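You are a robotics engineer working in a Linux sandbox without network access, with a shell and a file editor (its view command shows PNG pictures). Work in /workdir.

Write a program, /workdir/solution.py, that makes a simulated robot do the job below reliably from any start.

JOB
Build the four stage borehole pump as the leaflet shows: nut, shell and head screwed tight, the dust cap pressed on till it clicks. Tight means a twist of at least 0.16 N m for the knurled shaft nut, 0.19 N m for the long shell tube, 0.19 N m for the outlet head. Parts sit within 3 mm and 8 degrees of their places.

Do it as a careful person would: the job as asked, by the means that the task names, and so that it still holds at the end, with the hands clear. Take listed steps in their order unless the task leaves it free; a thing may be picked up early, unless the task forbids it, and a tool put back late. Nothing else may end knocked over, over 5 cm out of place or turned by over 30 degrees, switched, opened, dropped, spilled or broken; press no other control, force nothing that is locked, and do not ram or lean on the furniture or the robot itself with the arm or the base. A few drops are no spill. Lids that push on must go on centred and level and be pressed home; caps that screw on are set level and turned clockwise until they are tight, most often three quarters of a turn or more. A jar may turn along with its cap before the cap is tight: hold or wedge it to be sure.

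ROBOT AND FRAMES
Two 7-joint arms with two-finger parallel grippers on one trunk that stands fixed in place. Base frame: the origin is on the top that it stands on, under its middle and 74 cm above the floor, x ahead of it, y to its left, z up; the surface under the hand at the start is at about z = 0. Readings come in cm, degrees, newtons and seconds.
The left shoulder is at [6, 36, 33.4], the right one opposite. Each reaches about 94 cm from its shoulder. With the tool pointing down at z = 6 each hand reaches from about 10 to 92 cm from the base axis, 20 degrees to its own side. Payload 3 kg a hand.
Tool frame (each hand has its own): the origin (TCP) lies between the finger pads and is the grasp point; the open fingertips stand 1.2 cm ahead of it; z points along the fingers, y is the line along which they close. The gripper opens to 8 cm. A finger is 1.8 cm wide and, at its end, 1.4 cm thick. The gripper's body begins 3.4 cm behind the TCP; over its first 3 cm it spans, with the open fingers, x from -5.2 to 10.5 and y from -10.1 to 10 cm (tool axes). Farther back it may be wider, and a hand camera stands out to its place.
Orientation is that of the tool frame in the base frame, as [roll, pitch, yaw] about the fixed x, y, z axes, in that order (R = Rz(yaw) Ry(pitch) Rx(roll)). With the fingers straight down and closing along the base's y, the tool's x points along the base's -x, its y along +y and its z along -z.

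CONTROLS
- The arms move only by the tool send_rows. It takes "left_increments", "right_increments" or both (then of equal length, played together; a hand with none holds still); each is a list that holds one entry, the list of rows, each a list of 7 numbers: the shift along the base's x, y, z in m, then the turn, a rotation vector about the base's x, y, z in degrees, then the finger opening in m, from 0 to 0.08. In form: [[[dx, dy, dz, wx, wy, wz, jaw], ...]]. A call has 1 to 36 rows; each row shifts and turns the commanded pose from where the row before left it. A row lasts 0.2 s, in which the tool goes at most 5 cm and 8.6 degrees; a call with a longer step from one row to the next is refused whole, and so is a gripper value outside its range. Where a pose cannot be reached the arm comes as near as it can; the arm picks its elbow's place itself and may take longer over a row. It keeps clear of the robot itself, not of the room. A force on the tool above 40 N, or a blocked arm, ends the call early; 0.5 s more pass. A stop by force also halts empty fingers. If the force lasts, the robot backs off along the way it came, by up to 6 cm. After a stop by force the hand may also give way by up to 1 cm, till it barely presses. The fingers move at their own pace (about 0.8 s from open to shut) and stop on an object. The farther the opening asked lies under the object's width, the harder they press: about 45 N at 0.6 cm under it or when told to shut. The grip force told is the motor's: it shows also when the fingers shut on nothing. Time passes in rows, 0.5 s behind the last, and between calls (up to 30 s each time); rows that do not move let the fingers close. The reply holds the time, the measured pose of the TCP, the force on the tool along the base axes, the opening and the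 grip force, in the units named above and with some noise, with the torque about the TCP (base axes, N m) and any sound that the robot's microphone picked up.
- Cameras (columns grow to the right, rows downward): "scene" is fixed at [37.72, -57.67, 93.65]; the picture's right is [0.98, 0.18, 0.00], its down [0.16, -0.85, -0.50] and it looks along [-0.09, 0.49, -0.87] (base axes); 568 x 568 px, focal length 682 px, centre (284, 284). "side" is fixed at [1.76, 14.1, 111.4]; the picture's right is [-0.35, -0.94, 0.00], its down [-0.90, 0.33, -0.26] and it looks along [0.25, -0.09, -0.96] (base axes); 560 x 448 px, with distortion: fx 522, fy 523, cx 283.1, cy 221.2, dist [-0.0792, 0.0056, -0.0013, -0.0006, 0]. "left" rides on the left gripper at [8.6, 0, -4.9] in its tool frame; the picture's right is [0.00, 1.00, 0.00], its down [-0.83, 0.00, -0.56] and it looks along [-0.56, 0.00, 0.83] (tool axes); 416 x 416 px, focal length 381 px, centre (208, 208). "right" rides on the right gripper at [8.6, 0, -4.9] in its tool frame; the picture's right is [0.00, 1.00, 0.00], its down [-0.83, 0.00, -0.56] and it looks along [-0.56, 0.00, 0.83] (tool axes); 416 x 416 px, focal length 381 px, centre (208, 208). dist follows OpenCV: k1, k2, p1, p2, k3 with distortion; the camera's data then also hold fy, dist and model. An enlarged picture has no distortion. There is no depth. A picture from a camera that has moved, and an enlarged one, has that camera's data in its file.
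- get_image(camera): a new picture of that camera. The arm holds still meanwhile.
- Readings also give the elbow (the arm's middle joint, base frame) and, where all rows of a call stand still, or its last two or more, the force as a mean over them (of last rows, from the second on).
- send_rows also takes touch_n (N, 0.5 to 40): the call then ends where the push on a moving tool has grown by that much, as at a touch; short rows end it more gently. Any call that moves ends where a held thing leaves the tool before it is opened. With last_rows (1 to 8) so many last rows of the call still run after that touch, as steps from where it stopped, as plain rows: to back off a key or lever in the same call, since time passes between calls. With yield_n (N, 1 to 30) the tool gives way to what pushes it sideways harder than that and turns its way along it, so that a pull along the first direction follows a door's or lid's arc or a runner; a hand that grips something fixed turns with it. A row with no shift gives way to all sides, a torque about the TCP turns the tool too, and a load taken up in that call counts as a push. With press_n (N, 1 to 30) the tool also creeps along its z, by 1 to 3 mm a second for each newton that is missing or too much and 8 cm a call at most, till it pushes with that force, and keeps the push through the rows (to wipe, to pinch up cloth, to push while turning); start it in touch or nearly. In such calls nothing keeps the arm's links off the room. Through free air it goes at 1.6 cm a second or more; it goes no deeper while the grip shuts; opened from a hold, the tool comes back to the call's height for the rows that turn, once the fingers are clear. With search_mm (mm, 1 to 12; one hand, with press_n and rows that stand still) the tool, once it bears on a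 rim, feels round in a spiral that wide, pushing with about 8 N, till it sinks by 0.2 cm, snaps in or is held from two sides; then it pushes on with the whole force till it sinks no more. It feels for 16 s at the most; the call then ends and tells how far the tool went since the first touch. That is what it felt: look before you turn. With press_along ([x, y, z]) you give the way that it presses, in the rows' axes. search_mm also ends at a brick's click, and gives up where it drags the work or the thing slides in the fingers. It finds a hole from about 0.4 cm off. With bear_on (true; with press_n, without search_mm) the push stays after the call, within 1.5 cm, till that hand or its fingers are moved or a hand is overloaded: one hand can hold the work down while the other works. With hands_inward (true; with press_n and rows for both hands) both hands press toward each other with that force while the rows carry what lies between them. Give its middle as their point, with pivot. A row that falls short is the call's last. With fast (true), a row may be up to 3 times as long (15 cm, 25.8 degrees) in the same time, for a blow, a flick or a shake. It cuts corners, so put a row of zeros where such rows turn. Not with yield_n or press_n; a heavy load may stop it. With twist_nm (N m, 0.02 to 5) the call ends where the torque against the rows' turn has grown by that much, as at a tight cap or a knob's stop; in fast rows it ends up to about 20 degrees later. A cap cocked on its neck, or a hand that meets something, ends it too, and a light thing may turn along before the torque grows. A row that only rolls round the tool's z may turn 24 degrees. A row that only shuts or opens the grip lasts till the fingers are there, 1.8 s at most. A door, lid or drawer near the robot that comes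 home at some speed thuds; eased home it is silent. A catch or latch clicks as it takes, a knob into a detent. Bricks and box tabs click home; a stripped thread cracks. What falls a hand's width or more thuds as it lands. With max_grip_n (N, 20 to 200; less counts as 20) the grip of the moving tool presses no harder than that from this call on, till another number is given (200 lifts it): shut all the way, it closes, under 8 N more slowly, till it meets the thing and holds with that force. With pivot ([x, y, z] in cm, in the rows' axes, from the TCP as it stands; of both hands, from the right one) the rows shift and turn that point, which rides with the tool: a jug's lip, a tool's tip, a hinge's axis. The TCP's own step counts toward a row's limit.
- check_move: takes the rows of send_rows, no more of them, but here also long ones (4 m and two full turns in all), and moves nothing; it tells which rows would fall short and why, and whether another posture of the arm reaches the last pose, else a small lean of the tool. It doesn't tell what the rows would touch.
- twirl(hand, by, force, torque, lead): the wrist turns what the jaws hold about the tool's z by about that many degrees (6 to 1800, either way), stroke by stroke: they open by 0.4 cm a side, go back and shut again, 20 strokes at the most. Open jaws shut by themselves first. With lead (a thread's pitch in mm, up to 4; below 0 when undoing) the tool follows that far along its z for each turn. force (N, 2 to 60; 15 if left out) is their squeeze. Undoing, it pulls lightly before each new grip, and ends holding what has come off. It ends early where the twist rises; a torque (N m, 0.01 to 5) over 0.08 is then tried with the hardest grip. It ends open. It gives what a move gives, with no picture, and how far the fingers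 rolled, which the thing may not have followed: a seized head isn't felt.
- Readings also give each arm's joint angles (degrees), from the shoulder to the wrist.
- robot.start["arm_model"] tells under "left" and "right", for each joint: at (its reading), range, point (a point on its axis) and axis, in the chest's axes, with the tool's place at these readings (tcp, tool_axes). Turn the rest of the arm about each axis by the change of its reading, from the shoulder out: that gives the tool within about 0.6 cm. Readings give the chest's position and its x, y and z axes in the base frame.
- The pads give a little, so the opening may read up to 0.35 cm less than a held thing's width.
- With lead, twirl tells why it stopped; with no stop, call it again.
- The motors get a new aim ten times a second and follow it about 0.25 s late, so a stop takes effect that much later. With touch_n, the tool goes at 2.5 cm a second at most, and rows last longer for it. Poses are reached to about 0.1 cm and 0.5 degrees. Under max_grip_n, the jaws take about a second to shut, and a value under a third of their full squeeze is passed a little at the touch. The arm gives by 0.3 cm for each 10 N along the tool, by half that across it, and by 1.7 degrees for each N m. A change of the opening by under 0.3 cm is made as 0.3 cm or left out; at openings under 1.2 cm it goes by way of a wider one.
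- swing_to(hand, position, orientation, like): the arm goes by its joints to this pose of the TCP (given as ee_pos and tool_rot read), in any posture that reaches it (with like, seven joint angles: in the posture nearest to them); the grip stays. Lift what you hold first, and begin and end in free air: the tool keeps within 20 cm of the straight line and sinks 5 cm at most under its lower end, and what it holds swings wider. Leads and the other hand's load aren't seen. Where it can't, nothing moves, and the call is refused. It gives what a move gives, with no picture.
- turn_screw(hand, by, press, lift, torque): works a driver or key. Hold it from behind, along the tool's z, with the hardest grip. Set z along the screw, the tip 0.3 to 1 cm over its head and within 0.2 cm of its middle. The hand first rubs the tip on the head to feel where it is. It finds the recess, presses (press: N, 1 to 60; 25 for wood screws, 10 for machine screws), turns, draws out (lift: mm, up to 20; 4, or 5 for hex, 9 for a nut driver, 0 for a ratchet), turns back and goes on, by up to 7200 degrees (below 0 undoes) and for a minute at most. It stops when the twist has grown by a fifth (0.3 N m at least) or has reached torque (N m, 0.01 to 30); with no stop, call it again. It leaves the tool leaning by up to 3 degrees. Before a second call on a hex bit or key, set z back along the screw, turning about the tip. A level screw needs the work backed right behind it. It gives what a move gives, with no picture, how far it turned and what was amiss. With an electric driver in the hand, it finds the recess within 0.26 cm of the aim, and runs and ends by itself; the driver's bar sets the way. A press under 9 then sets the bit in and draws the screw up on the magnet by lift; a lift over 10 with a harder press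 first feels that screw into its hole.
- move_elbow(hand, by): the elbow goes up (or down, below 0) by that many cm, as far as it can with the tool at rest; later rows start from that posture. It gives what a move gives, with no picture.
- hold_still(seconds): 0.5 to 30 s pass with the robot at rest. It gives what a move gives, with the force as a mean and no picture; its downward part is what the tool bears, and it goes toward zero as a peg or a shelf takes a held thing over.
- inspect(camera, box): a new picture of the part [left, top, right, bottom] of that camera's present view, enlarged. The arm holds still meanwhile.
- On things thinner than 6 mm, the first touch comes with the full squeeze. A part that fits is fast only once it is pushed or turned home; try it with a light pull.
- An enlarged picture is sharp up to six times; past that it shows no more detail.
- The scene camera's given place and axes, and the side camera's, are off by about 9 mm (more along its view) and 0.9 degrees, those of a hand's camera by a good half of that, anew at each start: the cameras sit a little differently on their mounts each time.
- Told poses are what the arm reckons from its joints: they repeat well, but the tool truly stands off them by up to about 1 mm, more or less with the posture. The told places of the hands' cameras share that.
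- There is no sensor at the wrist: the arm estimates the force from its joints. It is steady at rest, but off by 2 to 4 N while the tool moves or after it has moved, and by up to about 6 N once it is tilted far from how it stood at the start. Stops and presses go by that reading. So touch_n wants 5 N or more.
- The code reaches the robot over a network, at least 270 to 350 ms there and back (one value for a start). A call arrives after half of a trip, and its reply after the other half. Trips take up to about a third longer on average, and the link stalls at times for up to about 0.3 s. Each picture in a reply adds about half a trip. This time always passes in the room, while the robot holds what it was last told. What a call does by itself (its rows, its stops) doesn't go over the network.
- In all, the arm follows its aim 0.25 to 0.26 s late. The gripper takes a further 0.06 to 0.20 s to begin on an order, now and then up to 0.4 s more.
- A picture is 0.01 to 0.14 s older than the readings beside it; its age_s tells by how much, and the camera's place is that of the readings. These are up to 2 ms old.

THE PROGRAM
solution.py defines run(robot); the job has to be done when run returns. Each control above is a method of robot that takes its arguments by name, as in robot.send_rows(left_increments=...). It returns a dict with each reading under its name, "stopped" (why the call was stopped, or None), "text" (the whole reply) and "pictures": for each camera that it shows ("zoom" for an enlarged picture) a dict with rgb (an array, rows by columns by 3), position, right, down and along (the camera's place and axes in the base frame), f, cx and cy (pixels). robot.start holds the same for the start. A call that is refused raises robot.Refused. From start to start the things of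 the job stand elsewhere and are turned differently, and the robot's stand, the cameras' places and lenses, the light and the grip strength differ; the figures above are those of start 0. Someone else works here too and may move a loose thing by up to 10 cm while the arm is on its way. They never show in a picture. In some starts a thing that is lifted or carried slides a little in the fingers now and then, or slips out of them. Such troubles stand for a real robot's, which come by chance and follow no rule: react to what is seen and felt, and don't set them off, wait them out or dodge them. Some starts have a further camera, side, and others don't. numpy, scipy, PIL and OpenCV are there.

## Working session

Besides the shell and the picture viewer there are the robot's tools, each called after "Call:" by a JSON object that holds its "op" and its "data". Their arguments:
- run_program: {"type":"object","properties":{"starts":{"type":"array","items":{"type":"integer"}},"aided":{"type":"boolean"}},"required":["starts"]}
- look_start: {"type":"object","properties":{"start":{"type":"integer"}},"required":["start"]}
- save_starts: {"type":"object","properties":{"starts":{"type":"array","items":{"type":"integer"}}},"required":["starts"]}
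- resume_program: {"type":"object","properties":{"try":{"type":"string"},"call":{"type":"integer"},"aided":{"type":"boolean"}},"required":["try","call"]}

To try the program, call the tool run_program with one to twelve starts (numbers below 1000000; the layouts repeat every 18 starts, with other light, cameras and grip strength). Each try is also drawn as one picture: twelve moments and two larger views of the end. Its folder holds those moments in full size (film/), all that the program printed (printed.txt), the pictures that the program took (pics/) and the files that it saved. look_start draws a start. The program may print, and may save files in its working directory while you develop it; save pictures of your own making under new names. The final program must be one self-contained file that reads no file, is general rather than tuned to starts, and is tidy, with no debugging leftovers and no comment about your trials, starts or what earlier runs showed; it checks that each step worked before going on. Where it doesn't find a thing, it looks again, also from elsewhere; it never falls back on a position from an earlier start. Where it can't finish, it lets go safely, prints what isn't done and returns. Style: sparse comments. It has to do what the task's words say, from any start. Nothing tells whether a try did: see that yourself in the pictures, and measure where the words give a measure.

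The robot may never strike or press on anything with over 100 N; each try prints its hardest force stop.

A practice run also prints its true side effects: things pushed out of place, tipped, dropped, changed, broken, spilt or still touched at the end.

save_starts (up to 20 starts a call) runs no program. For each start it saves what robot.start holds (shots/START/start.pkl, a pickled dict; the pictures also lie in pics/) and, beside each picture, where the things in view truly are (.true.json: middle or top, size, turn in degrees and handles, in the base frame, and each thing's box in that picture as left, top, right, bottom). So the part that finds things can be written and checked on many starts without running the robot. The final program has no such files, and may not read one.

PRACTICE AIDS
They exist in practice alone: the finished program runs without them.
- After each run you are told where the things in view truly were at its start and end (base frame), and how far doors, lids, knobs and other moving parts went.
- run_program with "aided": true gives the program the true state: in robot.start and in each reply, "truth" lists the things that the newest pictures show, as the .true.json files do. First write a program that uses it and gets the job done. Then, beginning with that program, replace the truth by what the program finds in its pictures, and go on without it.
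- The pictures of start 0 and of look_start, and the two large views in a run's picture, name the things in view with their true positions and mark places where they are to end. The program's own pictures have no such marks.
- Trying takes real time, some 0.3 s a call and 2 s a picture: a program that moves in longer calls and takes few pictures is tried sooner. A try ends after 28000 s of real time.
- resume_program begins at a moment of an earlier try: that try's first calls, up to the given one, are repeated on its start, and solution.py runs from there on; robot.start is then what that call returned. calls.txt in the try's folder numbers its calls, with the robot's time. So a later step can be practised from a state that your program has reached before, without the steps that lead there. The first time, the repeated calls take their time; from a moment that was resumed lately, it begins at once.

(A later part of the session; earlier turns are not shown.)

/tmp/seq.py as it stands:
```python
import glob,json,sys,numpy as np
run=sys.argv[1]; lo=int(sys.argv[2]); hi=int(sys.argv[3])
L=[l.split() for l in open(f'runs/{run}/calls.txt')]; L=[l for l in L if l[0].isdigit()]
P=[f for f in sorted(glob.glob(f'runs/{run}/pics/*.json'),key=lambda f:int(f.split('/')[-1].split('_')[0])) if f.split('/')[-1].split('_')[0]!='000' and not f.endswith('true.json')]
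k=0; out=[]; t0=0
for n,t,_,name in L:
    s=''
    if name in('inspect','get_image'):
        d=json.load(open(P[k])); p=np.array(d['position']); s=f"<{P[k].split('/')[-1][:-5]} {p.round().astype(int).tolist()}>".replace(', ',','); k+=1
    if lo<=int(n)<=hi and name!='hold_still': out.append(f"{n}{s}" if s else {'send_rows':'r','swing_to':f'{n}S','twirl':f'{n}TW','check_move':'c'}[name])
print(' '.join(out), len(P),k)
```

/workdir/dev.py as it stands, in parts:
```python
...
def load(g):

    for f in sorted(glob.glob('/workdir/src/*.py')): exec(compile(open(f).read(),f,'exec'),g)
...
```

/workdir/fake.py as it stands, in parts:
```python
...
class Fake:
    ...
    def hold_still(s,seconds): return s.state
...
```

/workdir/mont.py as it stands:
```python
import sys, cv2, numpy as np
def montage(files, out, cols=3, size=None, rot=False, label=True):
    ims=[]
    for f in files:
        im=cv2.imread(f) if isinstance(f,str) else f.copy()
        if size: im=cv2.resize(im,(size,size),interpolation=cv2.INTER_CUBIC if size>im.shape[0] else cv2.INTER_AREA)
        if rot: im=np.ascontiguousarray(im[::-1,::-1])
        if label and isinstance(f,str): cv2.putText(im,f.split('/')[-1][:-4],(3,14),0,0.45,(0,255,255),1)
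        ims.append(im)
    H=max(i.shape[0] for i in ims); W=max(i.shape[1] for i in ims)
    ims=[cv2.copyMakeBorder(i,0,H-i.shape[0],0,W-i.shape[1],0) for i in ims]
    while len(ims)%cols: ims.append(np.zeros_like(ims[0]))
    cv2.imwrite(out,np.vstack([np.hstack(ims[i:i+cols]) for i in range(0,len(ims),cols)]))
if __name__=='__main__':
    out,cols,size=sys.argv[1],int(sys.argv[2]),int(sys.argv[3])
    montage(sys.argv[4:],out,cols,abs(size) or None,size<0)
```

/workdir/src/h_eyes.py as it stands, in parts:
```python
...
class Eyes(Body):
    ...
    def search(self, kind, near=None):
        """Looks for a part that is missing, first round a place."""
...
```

View /tmp/ends.png

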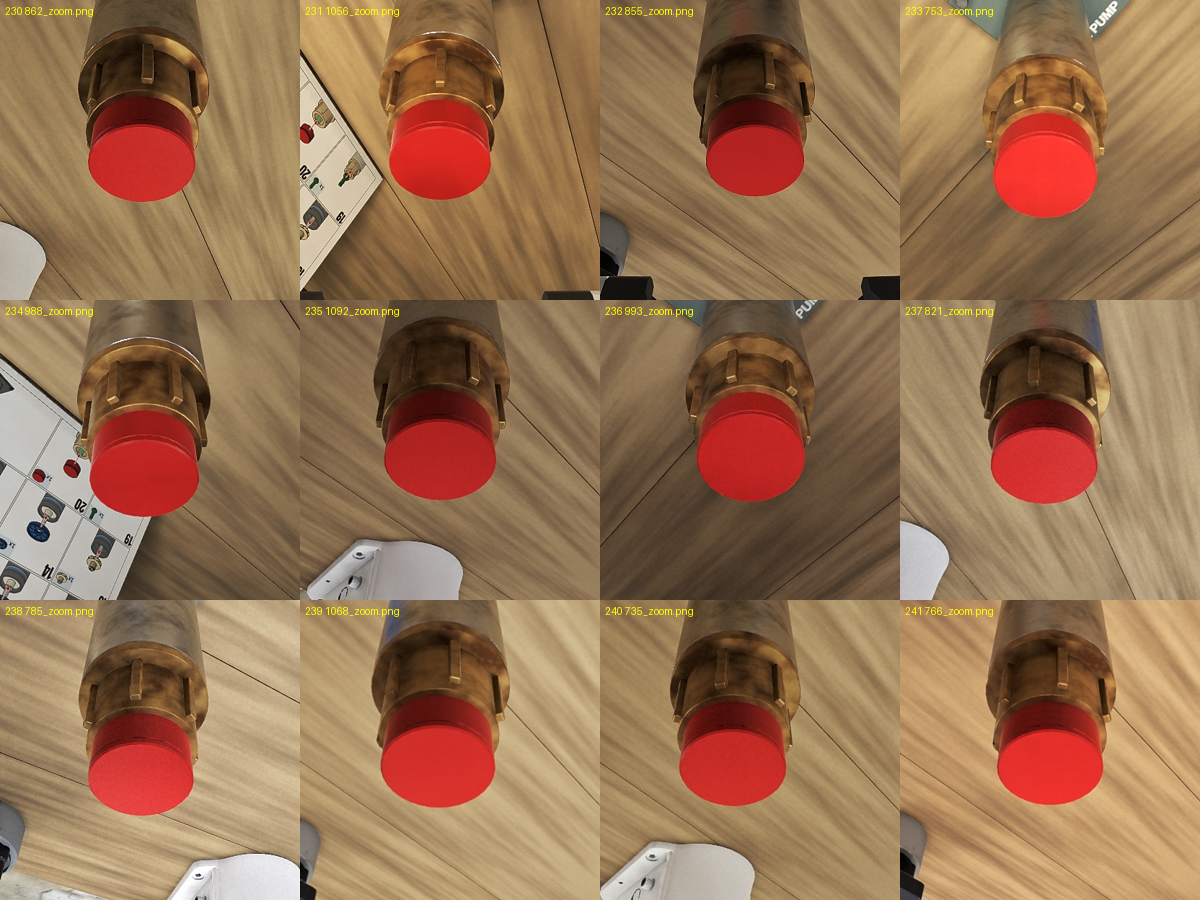

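```bash
cd /workdir && python3 /tmp/seq.py 059_start235 600 860; cat /tmp/v.py | head -20
```

```text
r 601S 603<662_left [40,32,13]> r r r r r 609S r r r r r r r r 618TW r r r r r r r 626TW r r r r 632<693_left [32,-11,37]> 633S 634S 636<697_left [42,29,22]> r r r r r 642S r 645<706_zoom [59,36,17]> c r r r r r 653<714_left [59,36,17]> 654S r 657<718_left [29,15,20]> 658S r 661<724_left [31,7,14]> r r r r 666S 667S r 669S r 672<735_zoom [22,8,25]> r 675<738_zoom [18,1,33]> 676S 678<741_zoom [40,8,33]> r r 682<745_zoom [34,3,16]> c r r r r r r r r 693<756_right [34,3,16]> 694S 695S 697<760_right [42,-31,26]> r r r r 702S r 704S r 707<771_zoom [34,-21,25]> c r r r r r r r r r 718S 720<784_left [30,-3,37]> r r r r r 726TW r r r r r r r r r r 737S 739<804_zoom [55,-6,32]> 740S 742<807_zoom [44,-22,32]> 743S r 745S 746S 748<813_zoom [30,22,16]> c r r r r r r r r r 759S 761<826_right [32,-1,29]> r r r r r 768<833_right [32,-1,29]> r 770S 772<837_right [29,-28,13]> r r r r r r 779S r r r r r r 786TW r r r r r 792TW r r r r 798<865_right [44,0,37]> 799S r 802<869_right [46,-47,22]> r r r r r 808S 810<877_zoom [52,-47,15]> c r r r r r 818<885_right [52,-47,15]> 819S 821<888_right [48,-46,18]> r r r r 826S r 828S 829S r 832<899_zoom [43,-41,20]> c r r r r r 840<908_left [43,-41,20]> r 842S 843S r 846<914_left [44,24,16]> r r r r 851S r 853S 854S 856<924_zoom [30,16,25]> c r r r 134 134
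import glob,json,sys,cv2,numpy as np
sys.path.insert(0,'/workdir')
from mont import montage
run=sys.argv[1]; P=np.array(eval(sys.argv[2])); lo=int(sys.argv[3]); hi=int(sys.argv[4])
ims=[]
for f in sorted(glob.glob(f'runs/{run}/pics/*.json'),key=lambda f:int(f.split('/')[-1].split('_')[0])):
    n=int(f.split('/')[-1].split('_')[0])
    if not lo<=n<=hi: continue
    d=json.load(open(f)); 
    if 'position' not in d: continue
    v=P-np.array(d['position']); z=v@d['along']; u=d['cx']+d['f']*(v@d['right'])/z; w=d['cy']+d['f']*(v@d['down'])/z
    a=cv2.imread(f[:-4]+'png')
    if z>0 and 0<u<a.shape[1] and 0<w<a.shape[0]:
        a=(255*(a/255.)**(1/1.3)).astype('u1'); cv2.circle(a,(int(u),int(w)),int(d['f']*3.5/z),(0,0,255),1); cv2.putText(a,f.split('/')[-1][:-5],(4,16),0,.6,(0,255,255),2); ims.append(a); print(n,np.round(d['position']),end='; ')
montage(ims[:8],'v/a.png',4,380)
```

```bash
cd /workdir && python3 - <<'E'
import cv2,json,numpy as np
from mont import montage
ims=[]
for n in ['706_zoom','714_left','718_left','724_left','735_zoom','738_zoom']:
    a=cv2.imread(f'runs/059_start235/pics/{n}.png'); a=(255*(a/255.)**(1/1.4)).astype('u1'); cv2.putText(a,n,(4,16),0,.6,(0,255,255),2); ims.append(a)
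    d=json.load(open(f'runs/059_start235/pics/{n}.json'))
    axes=np.column_stack([d['right'],d['down'],d['along']])
    from scipy.spatial.transform import Rotation as Ro
    CA=Ro.from_rotvec([0,-34.2,0],degrees=True).as_matrix()@np.array([[0,-1,0],[1,0,0],[0,0,1.]])
    R=axes@CA.T; p=np.array(d['position'])-R@[8.6,0,-4.9]
    print(n,'tcp',p.round(1),'z',R[:,2].round(2),'x',R[:,0].round(2))
montage(ims,'v/a.png',3,380)
E
sed -n 650,662p runs/059_start235/calls.txt
```

```text
706_zoom tcp [49.3 35.9 19.3] z [-0.71 -0.   -0.71] x [ 0.71  0.   -0.71]
714_left tcp [49.3 35.9 19.3] z [-0.71 -0.   -0.71] x [ 0.71  0.   -0.71]
718_left tcp [31.6 13.8 10.4] z [-0.66  0.24 -0.71] x [-0.67  0.24  0.7 ]
724_left tcp [26.1 15.7 17.1] z [-0.36  0.61 -0.7 ] x [ 0.35 -0.61 -0.71]
735_zoom tcp [26.  15.9 20. ] z [-0. -0. -1.] x [-0.5  -0.87  0.  ]
738_zoom tcp [21.9  8.7 28.2] z [-0.02 -0.03 -1.  ] x [-0.5  -0.86  0.03]
650 1559.8 s send_rows
651 1561.6 s send_rows
652 1562.9 s hold_still
653 1563.2 s get_image
654 1580.5 s swing_to
655 1582.1 s send_rows
656 1583.4 s hold_still
657 1583.7 s get_image
658 1593.9 s swing_to
659 1595.3 s send_rows
660 1596.6 s hold_still
661 1596.9 s get_image
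662 1600.4 s send_rows
```

View /workdir/v/a.png

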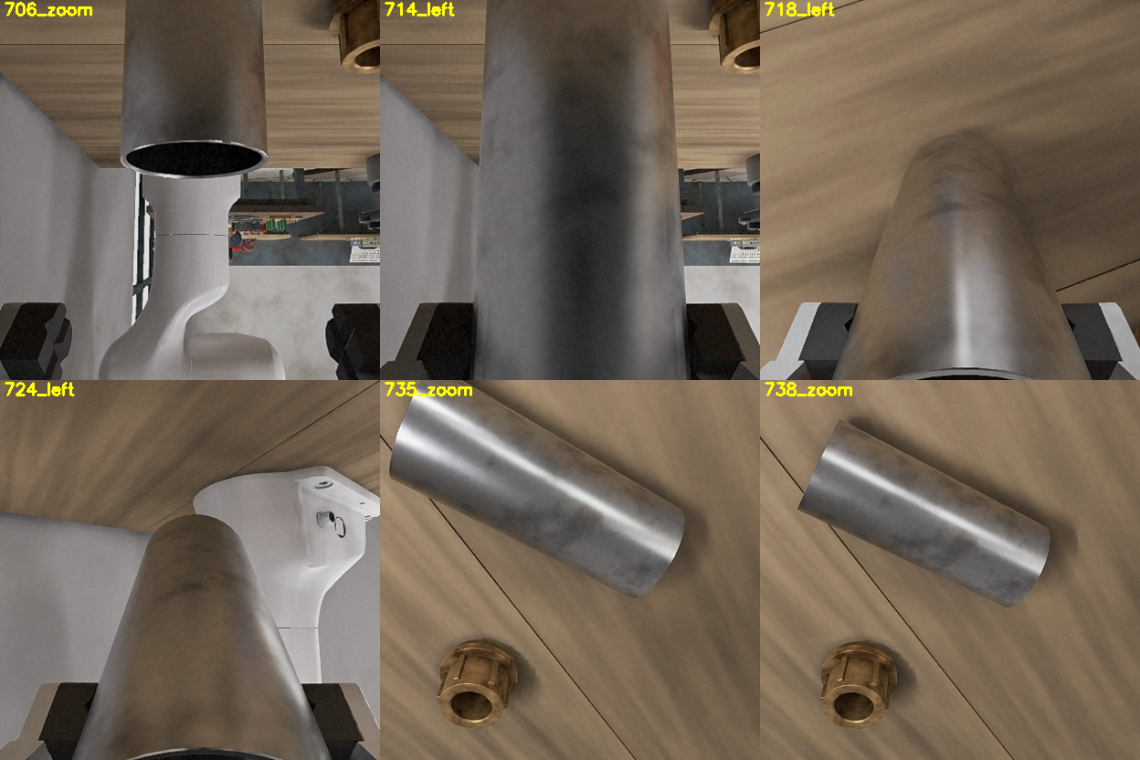

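```bash
cd /workdir && python3 /tmp/seq.py 059_start236 630 790; python3 - <<'E'
import subprocess,re
E
```

```text
r r r 633S r r r r r 639TW r r r r r 645TW r r r r 651<711_left [32,-7,37]> r 653S 655<715_left [37,28,22]> r r r r r 661S r 664<724_zoom [52,36,16]> c r r r r r r r r 675<735_left [52,36,15]> 676S 678<738_left [45,36,18]> r r r r 683S r 685S 686S r 689<750_zoom [28,36,16]> r r 692S 694<755_zoom [32,18,26]> r 696S r 699<760_zoom [56,20,26]> r r 702S r 705<766_zoom [26,38,14]> c r r r r r r 714<775_right [26,38,14]> r 716S r 719<780_right [41,-25,27]> r r r r 724S r 726S 728<789_zoom [34,-17,25]> r 731<792_zoom [30,-10,33]> 732S 734<795_zoom [49,-11,33]> r 736S 738<800_zoom [51,-29,14]> c r r r r r 746<808_left [51,-29,14]> r 748S 749S r 752<814_left [41,36,26]> r r r r 757S r 759S 760S 761S r r 765<827_zoom [46,38,25]> c r r r r r r r 774S 775S 777<839_right [47,2,37]> r r r r r r r r 786TW r r r r 126 126
```

```bash
cd /workdir && python3 /tmp/seq.py 059_start230 55 200 | cut -c1-1500; echo; python3 /tmp/seq.py 059_start239 55 200 | cut -c1-1500
```

```text
r 56S 58<077_zoom [17,-9,19]> c r r r r r r r 67S r 70<092_right [37,-7,33]> r r r r r r r r 79S 81<105_zoom [23,-6,28]> 82S 84<108_zoom [33,-21,28]> r 86S r 89<114_zoom [12,2,19]> c r r r r r r 97S r 100<127_right [37,-7,31]> r r r r r r r r 109S 111<139_zoom [22,-6,26]> 112S 114<143_zoom [34,-19,28]> r 117<146_zoom [30,-20,26]> 118S 120<149_zoom [49,-18,26]> r 123<153_zoom [51,-16,32]> 124S 126<156_zoom [52,2,32]> 127S 129<160_zoom [51,4,26]> 130S 132<163_zoom [53,-14,26]> r 135<166_zoom [55,-6,26]> 136S 138<170_zoom [44,-21,26]> r 140S r r r r r 147<180_right [37,-7,32]> r 149S r 152<186_right [41,-30,17]> r r r r r r 160<195_zoom [43,-26,18]> c r r r r r r r r 170S r 173<209_right [37,-7,32]> r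 r r r r r 180S 182<219_zoom [22,-6,26]> 183S 185<222_zoom [34,-19,28]> r 187S r 190<228_zoom [37,13,15]> c r r r r r r r r 200S 113 113

55<072_zoom [34,-5,23]> r 57S r 60<080_zoom [43,11,18]> c r r r r r 68<089_right [43,12,18]> 69S 71<093_right [24,-26,15]> r r r r r 77S 79<102_zoom [32,-23,19]> c r r r r r r r r 89S r 92<117_right [37,12,33]> r r r r r r r 100S 102<129_zoom [36,-1,28]> 103S 105<133_zoom [52,6,28]> 106S 107S r 109S r 112<141_zoom [22,19,19]> c r r r r r r r r r 123S r 126<156_left [37,16,32]> r r r r r r r 134S 136<168_zoom [41,30,26]> 137S 139<171_zoom [55,17,26]> r 142<175_zoom [54,20,26]> 143S 145<178_zoom [49,1,26]> r 148<181_zoom [51,4,32]> 149S 151<184_zoom [53,22,32]> r 154<188_zoom [54,20,26]> 155S 157<192_zoom [49,2,26]> r 160<195_zoom [54,8,26]> 161S 163<198_zoom [49,27,26]> r 165S 166S r r r r 172<209_left [37,16,32]> r 174S r 177<214_left [21,18,17]> r r r r r r 185<223_zoom [23,14,18]> c r r r r r 192S r 195<234_left [37,16,32]> r r r r r 133 133
```

```bash
cd /workdir && python3 - <<'E'
import cv2,json,numpy as np
from mont import montage
ims=[]
for r,ns in (('236',['735_left','738_left','750_zoom','755_zoom']),('236',['766_zoom','800_zoom','814_left','827_zoom']),('230',['127_right','139_zoom','143_zoom','163_zoom']),('239',['156_left','168_zoom','171_zoom','195_zoom'])):
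  for n in ns:
    a=cv2.imread(f'runs/059_start{r}/pics/{n}.png'); a=(255*(a/255.)**(1/1.4)).astype('u1'); cv2.putText(a,r+' '+n,(4,20),0,.8,(0,255,255),2); ims.append(a)
montage(ims,'v/a.png',4,300)
E
```

```text
(no output)
```

View /workdir/v/a.png

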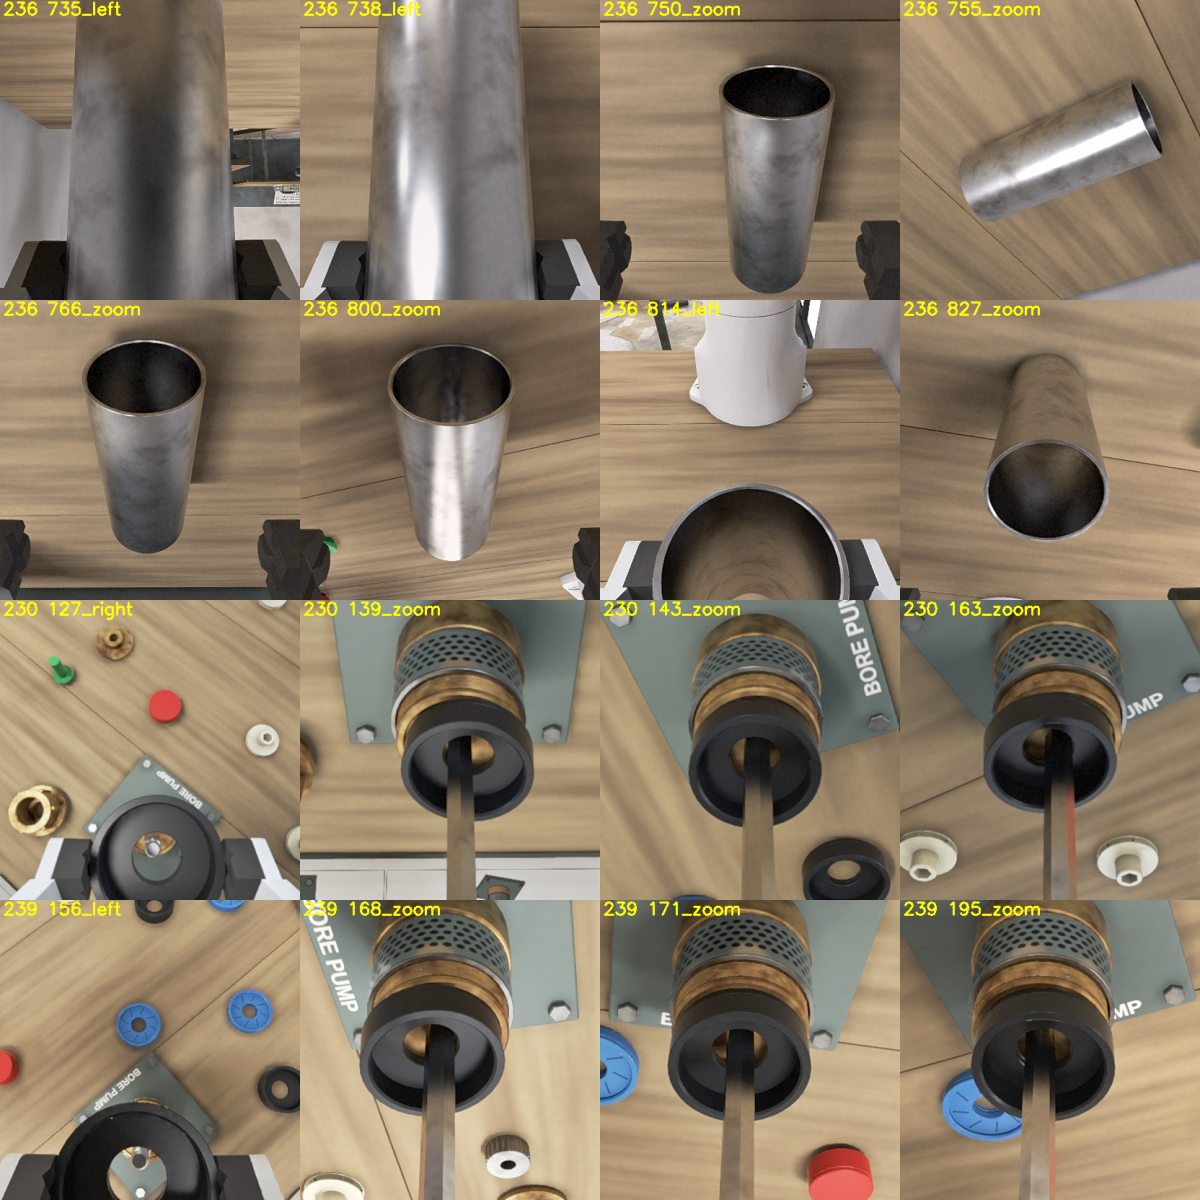

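```bash
cd /workdir && cat > solution.py <<'E'
import numpy as np
from scipy.spatial.transform import Rotation as Ro
def show(r,tag):
    t=[x for x in r.get('truth',[]) if 'tube' in str(x.get('name',''))] if isinstance(r.get('truth'),list) else r.get('truth')
    print(tag, r['t'], r['left_ee_pos'], r['left_tool_rot'], r['left_grip_width'], r['left_finger_force'], r['left_contact_force'], r['left_wrist_torque'], r['left_joint angles'], str(t)[:300])
def run(robot):
    r=robot.start; show(r,'start')
    r=robot.hold_still(seconds=0.5); show(r,'still')
    robot.get_image(camera='left')
    r=robot.hold_still(seconds=5); show(r,'still')
    robot.get_image(camera='left')
E
```

```text
(no output)
```

Call:
{"op": "resume_program", "data": {"try": "059_start235", "call": 654, "aided": true}}

```text
start 235: the program ran to its end; ended at 1589 s after 4 calls; force stops 0; side effects: bp shell is still touched; picture: runs/060_start235/film.png
truly, at the start (base frame, cm): strainer sleeve middle [32.8, 7.2, 1.4], turned 2.0 degrees; stage bowl middle [21.5, -3.1, 0.8], turned -86.0 degrees; stage impeller middle [28.6, -9.3, 0.9], turned -58.0 degrees; diffuser plate middle [12.3, 6.1, 0.5], turned 83.0 degrees; stage bowl middle [20.9, 13.2, 0.8], turned -121.0 degrees; stage impeller middle [24.7, -28.8, 0.9], turned -66.0 degrees; diffuser plate middle [11.2, 18.3, 0.5], turned 33.0 degrees; stage bowl middle [22.8, 23.1, 0.8], turned 79.0 degrees; stage impeller middle [35.7, -32.5, 0.9], turned -47.0 degrees; diffuser plate middle [45.1, -43.7, 0.5], turned 41.0 degrees; stage bowl middle [32.3, 16.0, 0.8], turned 177.0 degrees; stage impeller middle [19.0, -35.9, 0.9], turned -164.0 degrees; diffuser plate middle [45.5, -21.5, 0.5], turned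 111.0 degrees; top bearing middle [20.4, -13.6, 0.7], turned -29.0 degrees; check valve middle [18.4, -23.1, 2.1], turned 140.0 degrees; knurled shaft nut middle [38.9, 6.2, 0.6], turned 20.0 degrees
truly, at the end (base frame, cm): strainer sleeve middle [38.5, -6.0, 4.4], turned -8.0 degrees; stage bowl middle [38.5, -6.0, 7.6], turned -105.0 degrees; stage impeller middle [38.5, -6.0, 8.2], turned -90.0 degrees; diffuser plate middle [38.5, -6.0, 13.0], turned 65.0 degrees; stage bowl middle [38.5, -6.0, 14.1], turned -159.0 degrees; stage impeller middle [38.5, -6.0, 12.6], turned 151.0 degrees; diffuser plate middle [38.5, -6.0, 10.8], turned 45.0 degrees; stage bowl middle [38.5, -6.0, 11.9], turned 60.0 degrees; stage impeller middle [38.5, -6.0, 10.4], turned 32.0 degrees; diffuser plate middle [38.5, -6.0, 8.7], turned 91.0 degrees; stage bowl middle [38.4, -6.0, 9.8], turned 146.0 degrees; stage impeller middle [38.5, -6.0, 14.7], turned -149.0 degrees; diffuser plate middle [38.5, -6.0, 15.2], turned 153.0 degrees; top bearing middle [38.5, -6.0, 16.2], turned -5.0 degrees; check valve middle [18.4, -23.1, 2.1], turned 140.0 degrees; knurled shaft nut middle [38.5, -6.0, 17.7], turned 8.0 degrees
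start 1580.5 [31.0, 14.11, 16.08] [180.0, -44.9, 159.9] 5.33 21.1 [-0.7, 2.3, -0.7] [-0.16, -0.24, 0.23] [29.5, 7.3, 5.6, 138.0, 10.3, 78.8, 9.3] []
still 1581.8 [31.03, 14.11, 16.1] [-179.9, -44.8, 159.9] 5.33 20.9 [-0.9, 2.3, -0.6] [-0.14, -0.26, 0.2] [29.5, 7.2, 5.6, 138.0, 10.3, 78.7, 9.2] []
still 1588.1 [31.03, 14.11, 16.1] [-179.9, -44.8, 159.9] 5.33 21.0 [-0.9, 2.3, -0.6] [-0.14, -0.26, 0.19] [29.5, 7.2, 5.6, 138.0, 10.3, 78.7, 9.2] []
```

```bash
cd /workdir && cp keep/sol_c.py solution.py && ls runs/060_start235/pics | grep png; python3 - <<'E'
import cv2,glob
from mont import montage
ims=[cv2.imread(f) for f in sorted(glob.glob('runs/060_start235/pics/*left.png'))][-2:]
ims=[(255*(a/255.)**(1/1.4)).astype('u1') for a in ims]
montage(ims,'v/a.png',2,330)
E
grep -h -o -E 'finger_force: [0-9.]+' runs/057_start2{10,11,12,13}/my/log.txt 2>/dev/null | head -3; grep -c . runs/057_start210/my/log.txt; grep -n -i 'tube' runs/057_start210/my/log.txt | head -30 | cut -c1-160
```

```text
718_left.png
721_left.png
1298
718:## state 547 tube t=1122.2 real=1146 cpu=139
719:    tube end [ 1.  -0.1 -0. ]
720:== tube [19.6 32.9  2.7] 90 1.48 left -6 45 0 [  4.  15.   4. 142.   1.  68.   2.]
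726:  [553] inspect left tube
727:located tube [26.36 32.18  2.73] [ 0.05 -0.01 -0.01] 0.68
737:  [563] get_image left tube
739:in hand tube [-0.07 -0.07  0.02  0.09  0.2  -4.42] 0.61
744:  [567] get_image left tube
746:in hand tube [-0.09  0.05  0.02  0.21 -0.28  1.95] 0.45
747:set down tube [34. 32.  0.] tilt 0 miss 0.0 cost 3.1
753:    tube end [ 0. -0.  1.]
754:== tube [34. 32.  0.] 0 1.16 right 240 0 0 [  60.   42.   10.   77.   -8.   62. -169.]
761:  [578] inspect right tube
762:located tube [33.97 31.89  6.7 ] [-0.03 -0.11 -0.  ] 0.57
774:  [590] get_image right tube
776:in hand tube [-0.01 -0.01 -0.07 -0.02  0.42 -2.42] 0.68
783:sunk tube goal 5.5 at 6.41 True
793:twirled tube 5.9
806:  [612] inspect right tube
809:  [615] inspect right tube
810:measured tube [ 0.01  0.   -0.06] 0.1 0.57
842:The tube has to be reversed.
890:in hand tube [ 0.   -0.01  0.52 -0.05  0.34  1.69] 0.73
896:in hand tube [-0.03 -0.    0.03 -0.04  0.11  1.48] 0.56
897:set down tube [ 46. -32.   0.] tilt 0 miss 0.0 cost 0.9
903:    tube end [-0. -0.  1.]
904:== tube [ 46. -32.   0.] 0 0.04 right 190 -45 0 [   7.   19.   -0.  114.   -2.   92. -182.]
909:located tube [ 46.1  -32.11   6.71] [ 0.1  -0.11  0.01] 0.63
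919:in hand tube [-0.02 -0.02  0.01 -0.04 -0.15  0.  ] 0.8
925:in hand tube [ -0.27  -0.     0.32  -0.11 -25.08  -0.03] 0.67
```

View /workdir/v/a.png

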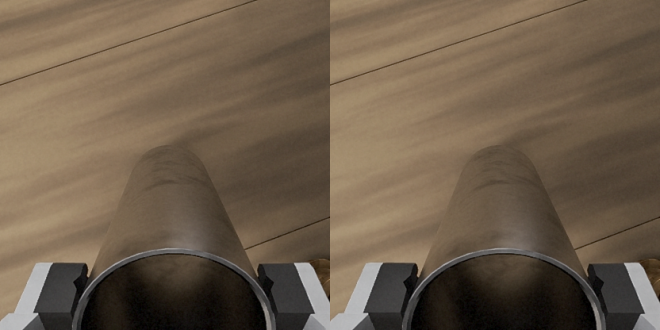

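```bash
cd /workdir && for d in runs/057_* runs/04[3-5]_*; do [ -f $d/my/log.txt ] && awk -v d=$(basename $d) '/== tube/{lean=$0; sub(/.*(left|right) /,"",lean); split(lean,a," "); L=a[2]; T=$0; sub(/.*\] (0|90) /,"",T); up=($0 ~ /\] 0 /)} /in hand tube/{ s=$0; gsub(/[\[\]]/," ",s); n=split(s,b," "); if ((L==-45||!up)) printf "%s L=%s up=%d tilt=%s sup=%s | ", d, L, up, b[8], b[10]; k=1} END{if(k)print ""}' $d/my/log.txt; done | sed -E 's/(05|04)[0-9]_start//g; s/ [0-9]+ L=/ L=/g' | cut -c1-260 | head -40; sed -n 919,926p runs/057_start210/my/log.txt | cut -c1-260
```

```text
200 L=35 up=0 tilt=-10.89 sup=0.86 | L=35 up=0 tilt=-0.2 sup=0.73 | L=-45 up=1 tilt=-0.1 sup=0.6 | L=-45 up=1 tilt=-7.65 sup=0.73 | L=0 up=0 tilt=-0.34 sup=0.7 | L=0 up=0 tilt=0.46 sup=0.65 | 
203 L=35 up=0 tilt=-0.66 sup=0.53 | L=35 up=0 tilt=0.33 sup=0.81 | L=-45 up=1 tilt=-0.15 sup=0.83 | L=-45 up=1 tilt=-0.13 sup=0.77 | L=35 up=0 tilt=-0.21 sup=0.72 | L=35 up=0 tilt=-0. sup=0.54 | 
209 L=0 up=0 tilt=13.06 sup=0.65 | L=0 up=0 tilt=0.18 sup=0.62 | L=-45 up=1 tilt=0.27 sup=0.66 | L=-45 up=1 tilt=-0.87 sup=0.69 | L=0 up=0 tilt=7.78 sup=0.76 | L=0 up=0 tilt=0. sup=0.73 | 
210 L=45 up=0 tilt=0.2 sup=0.61 | L=45 up=0 tilt=-0.28 sup=0.45 | L=-45 up=1 tilt=-0.15 sup=0.8 | L=-45 up=1 tilt=-25.08 sup=0.67 | L=-27 up=0 tilt=-26.45 sup=0.78 | L=-27 up=0 tilt=-0.03 sup=0.65 | L=45 up=0 tilt=-0.97 sup=0.72 | L=45 up=0 tilt=-0.44 sup=0.41
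211 L=0 up=0 tilt=-0.15 sup=0.76 | L=0 up=0 tilt=-0.18 sup=0.73 | L=-45 up=1 tilt=0.05 sup=0.8 | L=-45 up=1 tilt=0.23 sup=0.83 | L=0 up=0 tilt=0.12 sup=0.72 | L=0 up=0 tilt=0.1 sup=0.71 | 
212 L=35 up=0 tilt=-0.47 sup=0.63 | L=35 up=0 tilt=-0.46 sup=0.81 | 
213 L=45 up=0 tilt=0.14 sup=0.75 | L=45 up=0 tilt=0.15 sup=0.78 | L=-45 up=1 tilt=0.04 sup=0.83 | L=-45 up=1 tilt=-0.36 sup=0.69 | L=35 up=0 tilt=-0.26 sup=0.84 | L=35 up=0 tilt=-0.05 sup=0.74 | 
214 L=0 up=0 tilt=-0.16 sup=0.72 | L=0 up=0 tilt=0.02 sup=0.63 | 
215 L=-12 up=0 tilt=10.23 sup=0.77 | L=-12 up=0 tilt=0.15 sup=0.64 | 
216 L=45 up=0 tilt=-0.47 sup=0.72 | L=45 up=0 tilt=-0.13 sup=0.78 | L=-45 up=1 tilt=-0.57 sup=0.76 | L=-45 up=1 tilt=0.23 sup=0.77 | L=0 up=0 tilt=13.85 sup=0.74 | L=0 up=0 tilt=0.04 sup=0.76 | 
217 L=0 up=0 tilt=18.02 sup=0.76 | L=0 up=0 tilt=0.19 sup=0.64 | L=-45 up=1 tilt=0.32 sup=0.82 | L=-45 up=1 tilt=-28.47 sup=0.53 | L=0 up=0 tilt=-0.49 sup=0.7 | L=0 up=0 tilt=0.22 sup=0.69 | 
74 L=35 up=0 tilt=0.04 sup=0.73 | L=35 up=0 tilt=0.06 sup=0.64 | 
77 L=35 up=0 tilt=-1.48 sup=0.56 | L=35 up=0 tilt=-0.53 sup=0.79 | L=-45 up=1 tilt=-0.39 sup=0.83 | L=-45 up=1 tilt=-8.09 sup=0.74 | L=35 up=0 tilt=-0.47 sup=0.66 | L=35 up=0 tilt=-0.29 sup=0.62 | 
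78 L=-12 up=0 tilt=9.36 sup=0.69 | L=-12 up=0 tilt=-0.02 sup=0.78 | 
79 L=0 up=0 tilt=-0.19 sup=0.65 | L=0 up=0 tilt=-18.43 sup=0.67 | 
81 L=0 up=0 tilt=0.09 sup=0.77 | L=0 up=0 tilt=0.2 sup=0.74 | 
82 L=0 up=0 tilt=-0.21 sup=0.75 | L=0 up=0 tilt=-16.11 sup=0.79 | L=-45 up=1 tilt=-0.18 sup=0.8 | L=-45 up=1 tilt=-21.48 sup=0.37 | L=35 up=0 tilt=-0.57 sup=0.86 | L=35 up=0 tilt=-9.52 sup=0.79 | 
84 L=35 up=0 tilt=-9.64 sup=0.55 | L=35 up=0 tilt=0.46 sup=0.5 | L=-45 up=1 tilt=-0.16 sup=0.85 | L=-45 up=1 tilt=-25.03 sup=0.61 | L=35 up=0 tilt=-31.26 sup=0.62 | L=0 up=0 tilt=12.67 sup=0.78 | L=0 up=0 tilt=0.3 sup=0.7 | 
85 L=35 up=0 tilt=-27.05 sup=0.68 | L=35 up=0 tilt=-0.11 sup=0.71 | L=-45 up=1 tilt=0.21 sup=0.75 | L=-45 up=1 tilt=-7.14 sup=0.53 | L=0 up=0 tilt=-0.04 sup=0.68 | L=0 up=0 tilt=-11.98 sup=0.57 | 
87 L=35 up=0 tilt=-13.27 sup=0.61 | L=35 up=0 tilt=0.43 sup=0.74 | L=-45 up=1 tilt=-0.24 sup=0.83 | L=-45 up=1 tilt=-25.46 sup=0.42 | L=35 up=0 tilt=-7.41 sup=0.82 | L=35 up=0 tilt=-0.02 sup=0.71 | 
88 L=0 up=0 tilt=-0.55 sup=0.69 | L=0 up=0 tilt=-17.89 sup=0.68 | 
in hand tube [-0.02 -0.02  0.01 -0.04 -0.15  0.  ] 0.8
  [693] 1609.2 swing_to r dq 2  -> [42.1, -39.39, 8.18] [-179.7, -45.0, 140.3] F[-1.5, -0.7, 0.0] Tz0.0 w5.41 23.9
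  [694] 1610.6 send_rows r n3 d[8.0, -0.0, -0.0] w[0.0, 0.0, 0.0] j0.0  -> [50.1, -39.34, 8.14] [-179.6, -44.9, 140.3] F[-4.2, -0.2, -1.2] Tz-0.15 w5.41 23.5
  [695] 1611.9 hold_still r  {'seconds': 0.5} -> [50.1, -39.37, 8.18] [179.8, -45.3, 140.2] F[-3.3, 0.2, -0.9] Tz-0.17 w5.41 23.7
  [696] get_image right unscrew
   tight [ 0.04 -0.   -0.01 -0.01  0.02 -0.  ] 0.03 loose [ -0.27  -0.     0.32  -0.11 -25.08  -0.03] 0.67
in hand tube [ -0.27  -0.     0.32  -0.11 -25.08  -0.03] 0.67
set down tube [ 46. -36.   0.] tilt 88 miss 2.2 cost 4.0
```

```bash
cd /workdir && python3 - <<'E'
import re,glob,numpy as np,collections
for f in sorted(glob.glob('runs/057_*/my/log.txt'))+sorted(glob.glob('runs/044_*/my/log.txt'))[:4]:
    d=collections.defaultdict(list)
    for l in open(f):
        m=re.search(r' w([0-9.]+) ([0-9.]+)',l)
        if m and float(m[2])>8: d[round(float(m[1])*2)/2].append(float(m[2]))
    print(f[5:17],' '.join(f'{k}:{np.percentile(v,10):.0f}-{np.median(v):.0f}-{max(v):.0f}' for k,v in sorted(d.items()) if len(v)>3))
E
sed -n 904,919p runs/057_start210/my/log.txt | cut -c1-230
```

```text
057_start200 1.0:24-24-24 1.5:24-24-25 2.0:24-24-24 2.5:24-24-25 3.5:24-24-25 4.0:24-24-24 4.5:24-24-25 5.0:24-24-24 5.5:24-24-25
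057_start203 1.0:38-38-38 1.5:38-38-39 2.0:37-38-38 2.5:37-38-38 3.5:38-38-38 4.0:38-38-38 4.5:38-38-38 5.0:38-38-38 5.5:36-38-39
057_start209 1.0:36-36-36 1.5:36-36-36 2.0:36-36-37 2.5:36-36-37 3.5:35-36-36 4.5:36-36-37 5.0:36-36-36 5.5:35-36-37
057_start210 1.0:24-24-25 1.5:24-24-25 2.0:24-24-25 2.5:24-24-25 3.5:24-24-25 4.0:24-24-25 4.5:23-24-25 5.0:23-24-25 5.5:23-24-25
057_start211 1.0:28-29-29 1.5:29-29-30 2.0:29-29-29 2.5:29-29-30 3.5:29-29-30 4.5:29-29-30 5.0:29-29-30 5.5:28-29-30
057_start212 1.0:36-36-37 1.5:36-36-37 2.0:36-36-37 2.5:36-36-36 3.5:35-36-36 4.0:36-36-36 4.5:33-34-36 5.0:36-36-37 5.5:35-36-36
057_start213 1.0:40-40-41 1.5:40-40-40 2.0:40-40-41 2.5:40-40-41 3.5:40-40-40 4.0:40-40-41 4.5:40-40-41 5.0:39-40-41 5.5:40-40-41
057_start214 1.0:40-40-40 1.5:40-40-41 2.0:40-40-40 2.5:40-40-41 3.5:39-39-40 4.5:38-40-41 5.0:39-40-40 5.5:40-40-40
057_start215 1.0:29-29-29 1.5:29-29-30 2.0:29-29-29 2.5:29-29-30 3.5:29-29-30 4.0:29-29-29 4.5:28-29-29 5.0:28-29-30 5.5:29-29-30
057_start216 1.0:40-40-40 1.5:40-40-40 2.0:40-40-41 2.5:40-40-41 3.5:39-40-40 4.0:38-38-39 4.5:40-40-41 5.0:39-40-41 5.5:40-40-41
057_start217 1.0:21-21-22 1.5:21-21-22 2.0:21-21-22 2.5:21-21-22 3.5:21-21-22 4.0:21-21-21 4.5:20-21-22 5.0:21-21-22 5.5:20-21-22
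044_start74/ 1.5:40-40-41 2.0:40-40-41 2.5:40-40-40 4.5:40-40-40 5.0:40-40-40 5.5:40-40-41
044_start77/ 1.0:26-26-26 1.5:26-26-26 2.0:26-26-26 2.5:26-26-26 3.5:26-26-27 4.0:26-26-26 4.5:26-26-26 5.0:25-26-27 5.5:26-26-27
044_start78/ 1.0:41-41-42 1.5:41-41-42 2.0:41-41-41 2.5:41-41-42 3.5:41-41-42 4.5:40-41-41 5.0:41-41-42 5.5:41-41-42
044_start79/ 1.0:45-45-46 1.5:45-45-46 2.0:45-45-45 2.5:45-45-46 3.5:45-45-45 4.5:44-45-45 5.0:44-45-46 5.5:45-45-46
== tube [ 46. -32.   0.] 0 0.04 right 190 -45 0 [   7.   19.   -0.  114.   -2.   92. -182.]
  [681] 1572.7 send_rows r n1 d[0.0, 0.0, 0.0] w[0.0, 0.0, 0.0] j7.3  -> [46.0, -31.94, 17.51] [179.9, 0.3, 0.1] F[-2.5, -0.5, 1.0] Tz0.0 w7.24 0.1
  [682] 1575.1 swing_to r dq 1  -> [49.22, -31.45, 19.29] [-179.9, 45.0, 10.1] F[-2.0, -1.1, -0.5] Tz-0.05 w7.24 0.1
  [683] 1576.4 hold_still r  {'seconds': 0.5} -> [49.21, -31.45, 19.29] [180.0, 45.0, 10.0] F[-2.4, -1.4, -0.6] Tz-0.08 w7.24 0.0
  [684] inspect right unscrew
located tube [ 46.1  -32.11   6.71] [ 0.1  -0.11  0.01] 0.63
  [685] check every row is in reach
  [686] 1580.5 send_rows r n7 d[-2.74, -0.53, -5.79] w[-0.0, 0.0, -0.0] j7.3 {'touch_n': 9} -> [46.45, -32.0, 13.43] [180.0, 45.0, 10.0] F[-1.3, 0.6, -0.3] Tz-0.05 w7.24 0.0
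  [687] 1581.9 send_rows r n3 d[0.0, -0.0, -1.5] w[0.0, -0.0, -0.0] j7.3 {'touch_n': 9} -> [46.48, -31.99, 11.99] [180.0, 45.0, 10.0] F[-1.7, 1.3, 0.0] Tz0.11 w7.24 0.0
  [688] 1583.8 send_rows r n1 d[0.0, 0.0, 0.0] w[0.0, 0.0, 0.0] j0.0 {'max_grip_n': 200} -> [46.47, -31.96, 11.99] [179.9, 45.0, 9.9] F[-2.0, 1.7, 0.3] Tz0.12 w5.41 24.1
  [689] 1585.1 send_rows r n3 d[0.0, 0.0, 1.5] w[0.0, 0.0, 0.0] j0.0  -> [46.5, -32.01, 13.47] [179.9, 44.9, 9.9] F[-1.6, 0.5, -3.0] Tz-0.28 w5.41 24.1
  [690] 1586.9 send_rows r n5 d[2.74, 0.53, 5.79] w[0.0, 0.0, 0.0] j0.0  -> [49.21, -31.42, 19.3] [179.9, 44.9, 9.9] F[-1.6, 0.5, -3.1] Tz-0.12 w5.41 23.9
  [691] 1588.2 hold_still r  {'seconds': 0.5} -> [49.26, -31.44, 19.27] [179.9, 44.9, 10.0] F[-1.6, 0.3, -3.3] Tz-0.15 w5.41 23.9
  [692] get_image right unscrew
   tight [-0.02 -0.02  0.01 -0.04 -0.15  0.  ] 0.8 loose [-0.01 -0.02  0.01 -0.04 -0.25 -0.  ] 0.81
in hand tube [-0.02 -0.02  0.01 -0.04 -0.15  0.  ] 0.8
```

```bash
cd /workdir && cat keep/full.py; cat dev.py; grep -n -E '## state' runs/057_start217/my/log.txt | tail -9; ls runs/057_start217/my | head; grep -n 'way_to\|set_down\|landing\|left_at' src/*.py
```

```text
import sys; sys.path.insert(0,'/workdir')
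import dev; dev.load(globals()); exec(open('/workdir/xp3.py').read())
import os,glob,pickle,time,sys,numpy as np,cv2
def source():
    return ''.join(open(f).read() for f in sorted(glob.glob('/workdir/src/*.py')))
def load(g):

    for f in sorted(glob.glob('/workdir/src/*.py')): exec(compile(open(f).read(),f,'exec'),g)
KNOWN=('t:','left_','right_','chest ','left joints','right joints')
def tofile():
    os.makedirs('my',exist_ok=True); out=sys.stdout; sys.stdout=open('my/log.txt','w',buffering=1); return out
class Spy:
    """Logs every call and keeps the pictures."""
    def __init__(s,robot,quiet=False,calls=400,seconds=900):
        s.calls=calls; s.seconds=seconds; s.tries=0; import signal; signal.signal(signal.SIGALRM,lambda *a:sys.exit('HARNESS: real time is up')); signal.alarm(seconds+120)
        s.robot=robot; s.start=robot.start; s.Refused=robot.Refused; s.n=0; s.last=robot.start; s.tag=''; s.quiet=quiet; s.t0=time.time()
        os.makedirs('my',exist_ok=True); pickle.dump(robot.start,open('my/start.pkl','wb'))
    def __getattr__(s,name):
        def f(**k):
            s.tries+=1
            if s.tries>s.calls or time.time()-s.t0>s.seconds: sys.exit('HARNESS: budget used up')
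            try: r=getattr(s.robot,name)(**k)
            except s.Refused as e:
                print('  REFUSED',name,e,{a:np.round(b,1).tolist() for a,b in k.items() if a in('position','orientation','like')},s.last.get(k.get('hand','left')+'_joint angles')); raise
            s.n+=1
            if name in('get_image','inspect'):
                pic=list(r['pictures'].values())[0]; s.truth=r.get('truth')
                pickle.dump(dict(tag=s.tag,cam=k['camera'],pic=pic,r={a:b for a,b in s.last.items() if a not in('pictures','arm_model')},truth=r.get('truth')),open(f'my/{s.n:04d}.pkl','wb'))
                print(f'  [{s.n}] {name} {k["camera"]} {s.tag}'); return r
            if name=='check_move':
                print(f'  [{s.n}] check',r['text'][:200]); return r
            before=s.last; s.last=r
            h=k.get('hand') or ('left' if 'left_increments' in k else 'right' if 'right_increments' in k else getattr(s,'_h','left')) 
            s.__dict__['_h']=h
            o={a:b for a,b in k.items() if a not in('hand','left_increments','right_increments','position','orientation','like')}
            e=''
            if 'like' in k: e=f"dq {np.abs(np.array(k['like'])-r[h+'_joint angles']).max():.0f}"+(f" from {before[h+'_joint angles']} like {np.round(k['like'],1).tolist()} at {r[h+'_joint angles']}" if r['stopped'] else '')
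            if name=='send_rows':
                a=np.array(k[h+'_increments'][0]); e=f"n{len(a)} d{(a[:,:3].sum(0)*100).round(2).tolist()} w{a[:,3:6].sum(0).round(1).tolist()} j{a[-1,6]*100:.1f}"
            print(f"  [{s.n}] {r['t']} {name} {h[0]} {e} {o or ''} -> {r[h+'_ee_pos']} {r[h+'_tool_rot']} F{r[h+'_contact_force']} Tz{r[h+'_wrist_torque'][2]} w{r[h+'_grip_width']} {r[h+'_finger_force']}")
            for l in r['text'].split('\n'):
                if not l.startswith(KNOWN) and 'so far' not in l: print('      >>',l)
            sys.stdout.flush()
            return r
        if name.startswith('_'): raise AttributeError(name)
        return f
def shots(run):
    out=[]
    for f in sorted(glob.glob(f'/workdir/runs/{run}*/my/0*.pkl')):
        d=pickle.load(open(f,'rb')); d['n']=int(f[-8:-4]); d['file']=f; out.append(d)
    return out
593:## state 456 bearing t=882.4 real=934 cpu=138
633:## state 487 nut t=937.0 real=977 cpu=145
711:## state 544 tube t=1160.2 real=1149 cpu=149
802:## state 608 head t=1355.4 real=1377 cpu=156
848:## state 639 unscrew t=1414.7 real=1422 cpu=161
929:## state 698 tube t=1675.9 real=1692 cpu=180
1033:## state 775 head t=1897.1 real=1912 cpu=192
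1089:## state 817 valve t=2034.3 real=2006 cpu=196
1164:## state 875 cap t=2140.5 real=2075 cpu=206
0004.pkl
0007.pkl
0010.pkl
0013.pkl
0016.pkl
0022.pkl
0025.pkl
0029.pkl
0032.pkl
0035.pkl
src/i_hands.py:151:    def way_to_drag(self, thing):
src/i_hands.py:179:        way = self.way_to_drag(thing)
src/i_hands.py:227:            self.set_down(avoid=[thing.p for thing in wanted])
src/i_hands.py:245:                self.set_down(leans=leans)
src/i_hands.py:280:    def way_to(self, pose, depth, at_pump, surcharge=lambda yaw: 0):
src/i_hands.py:334:    def landing(self, tilt):
src/i_hands.py:348:    def left_at(self, p, R, reversed_):
src/i_hands.py:363:    def set_down(self, tilt=0, leans=STEEP, avoid=()):
src/i_hands.py:372:        R, height, miss = self.landing(tilt)
src/i_hands.py:375:            again = functools.cache(lambda yaw: self.retaking_cost(self.left_at(*pose(yaw), tilt > 0), leans) if miss < 3 else 0)
src/i_hands.py:376:            way = self.way_to(pose, 5, False, lambda yaw: again(yaw * (tilt > 0)))
src/i_hands.py:385:            R, height, miss = self.landing(tilt)
src/i_hands.py:392:        thing = self.left_at(p, R, tilt > 0)
src/j_job.py:86:        return self.way_to(lambda yaw: self.pose_for(self.base[self.hand] + low * UP, yaw), top - low, True)
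src/j_job.py:115:                self.set_down()
src/j_job.py:199:            self.set_down()
src/j_job.py:334:        self.set_down(90)
src/j_job.py:385:                self.set_down()
```

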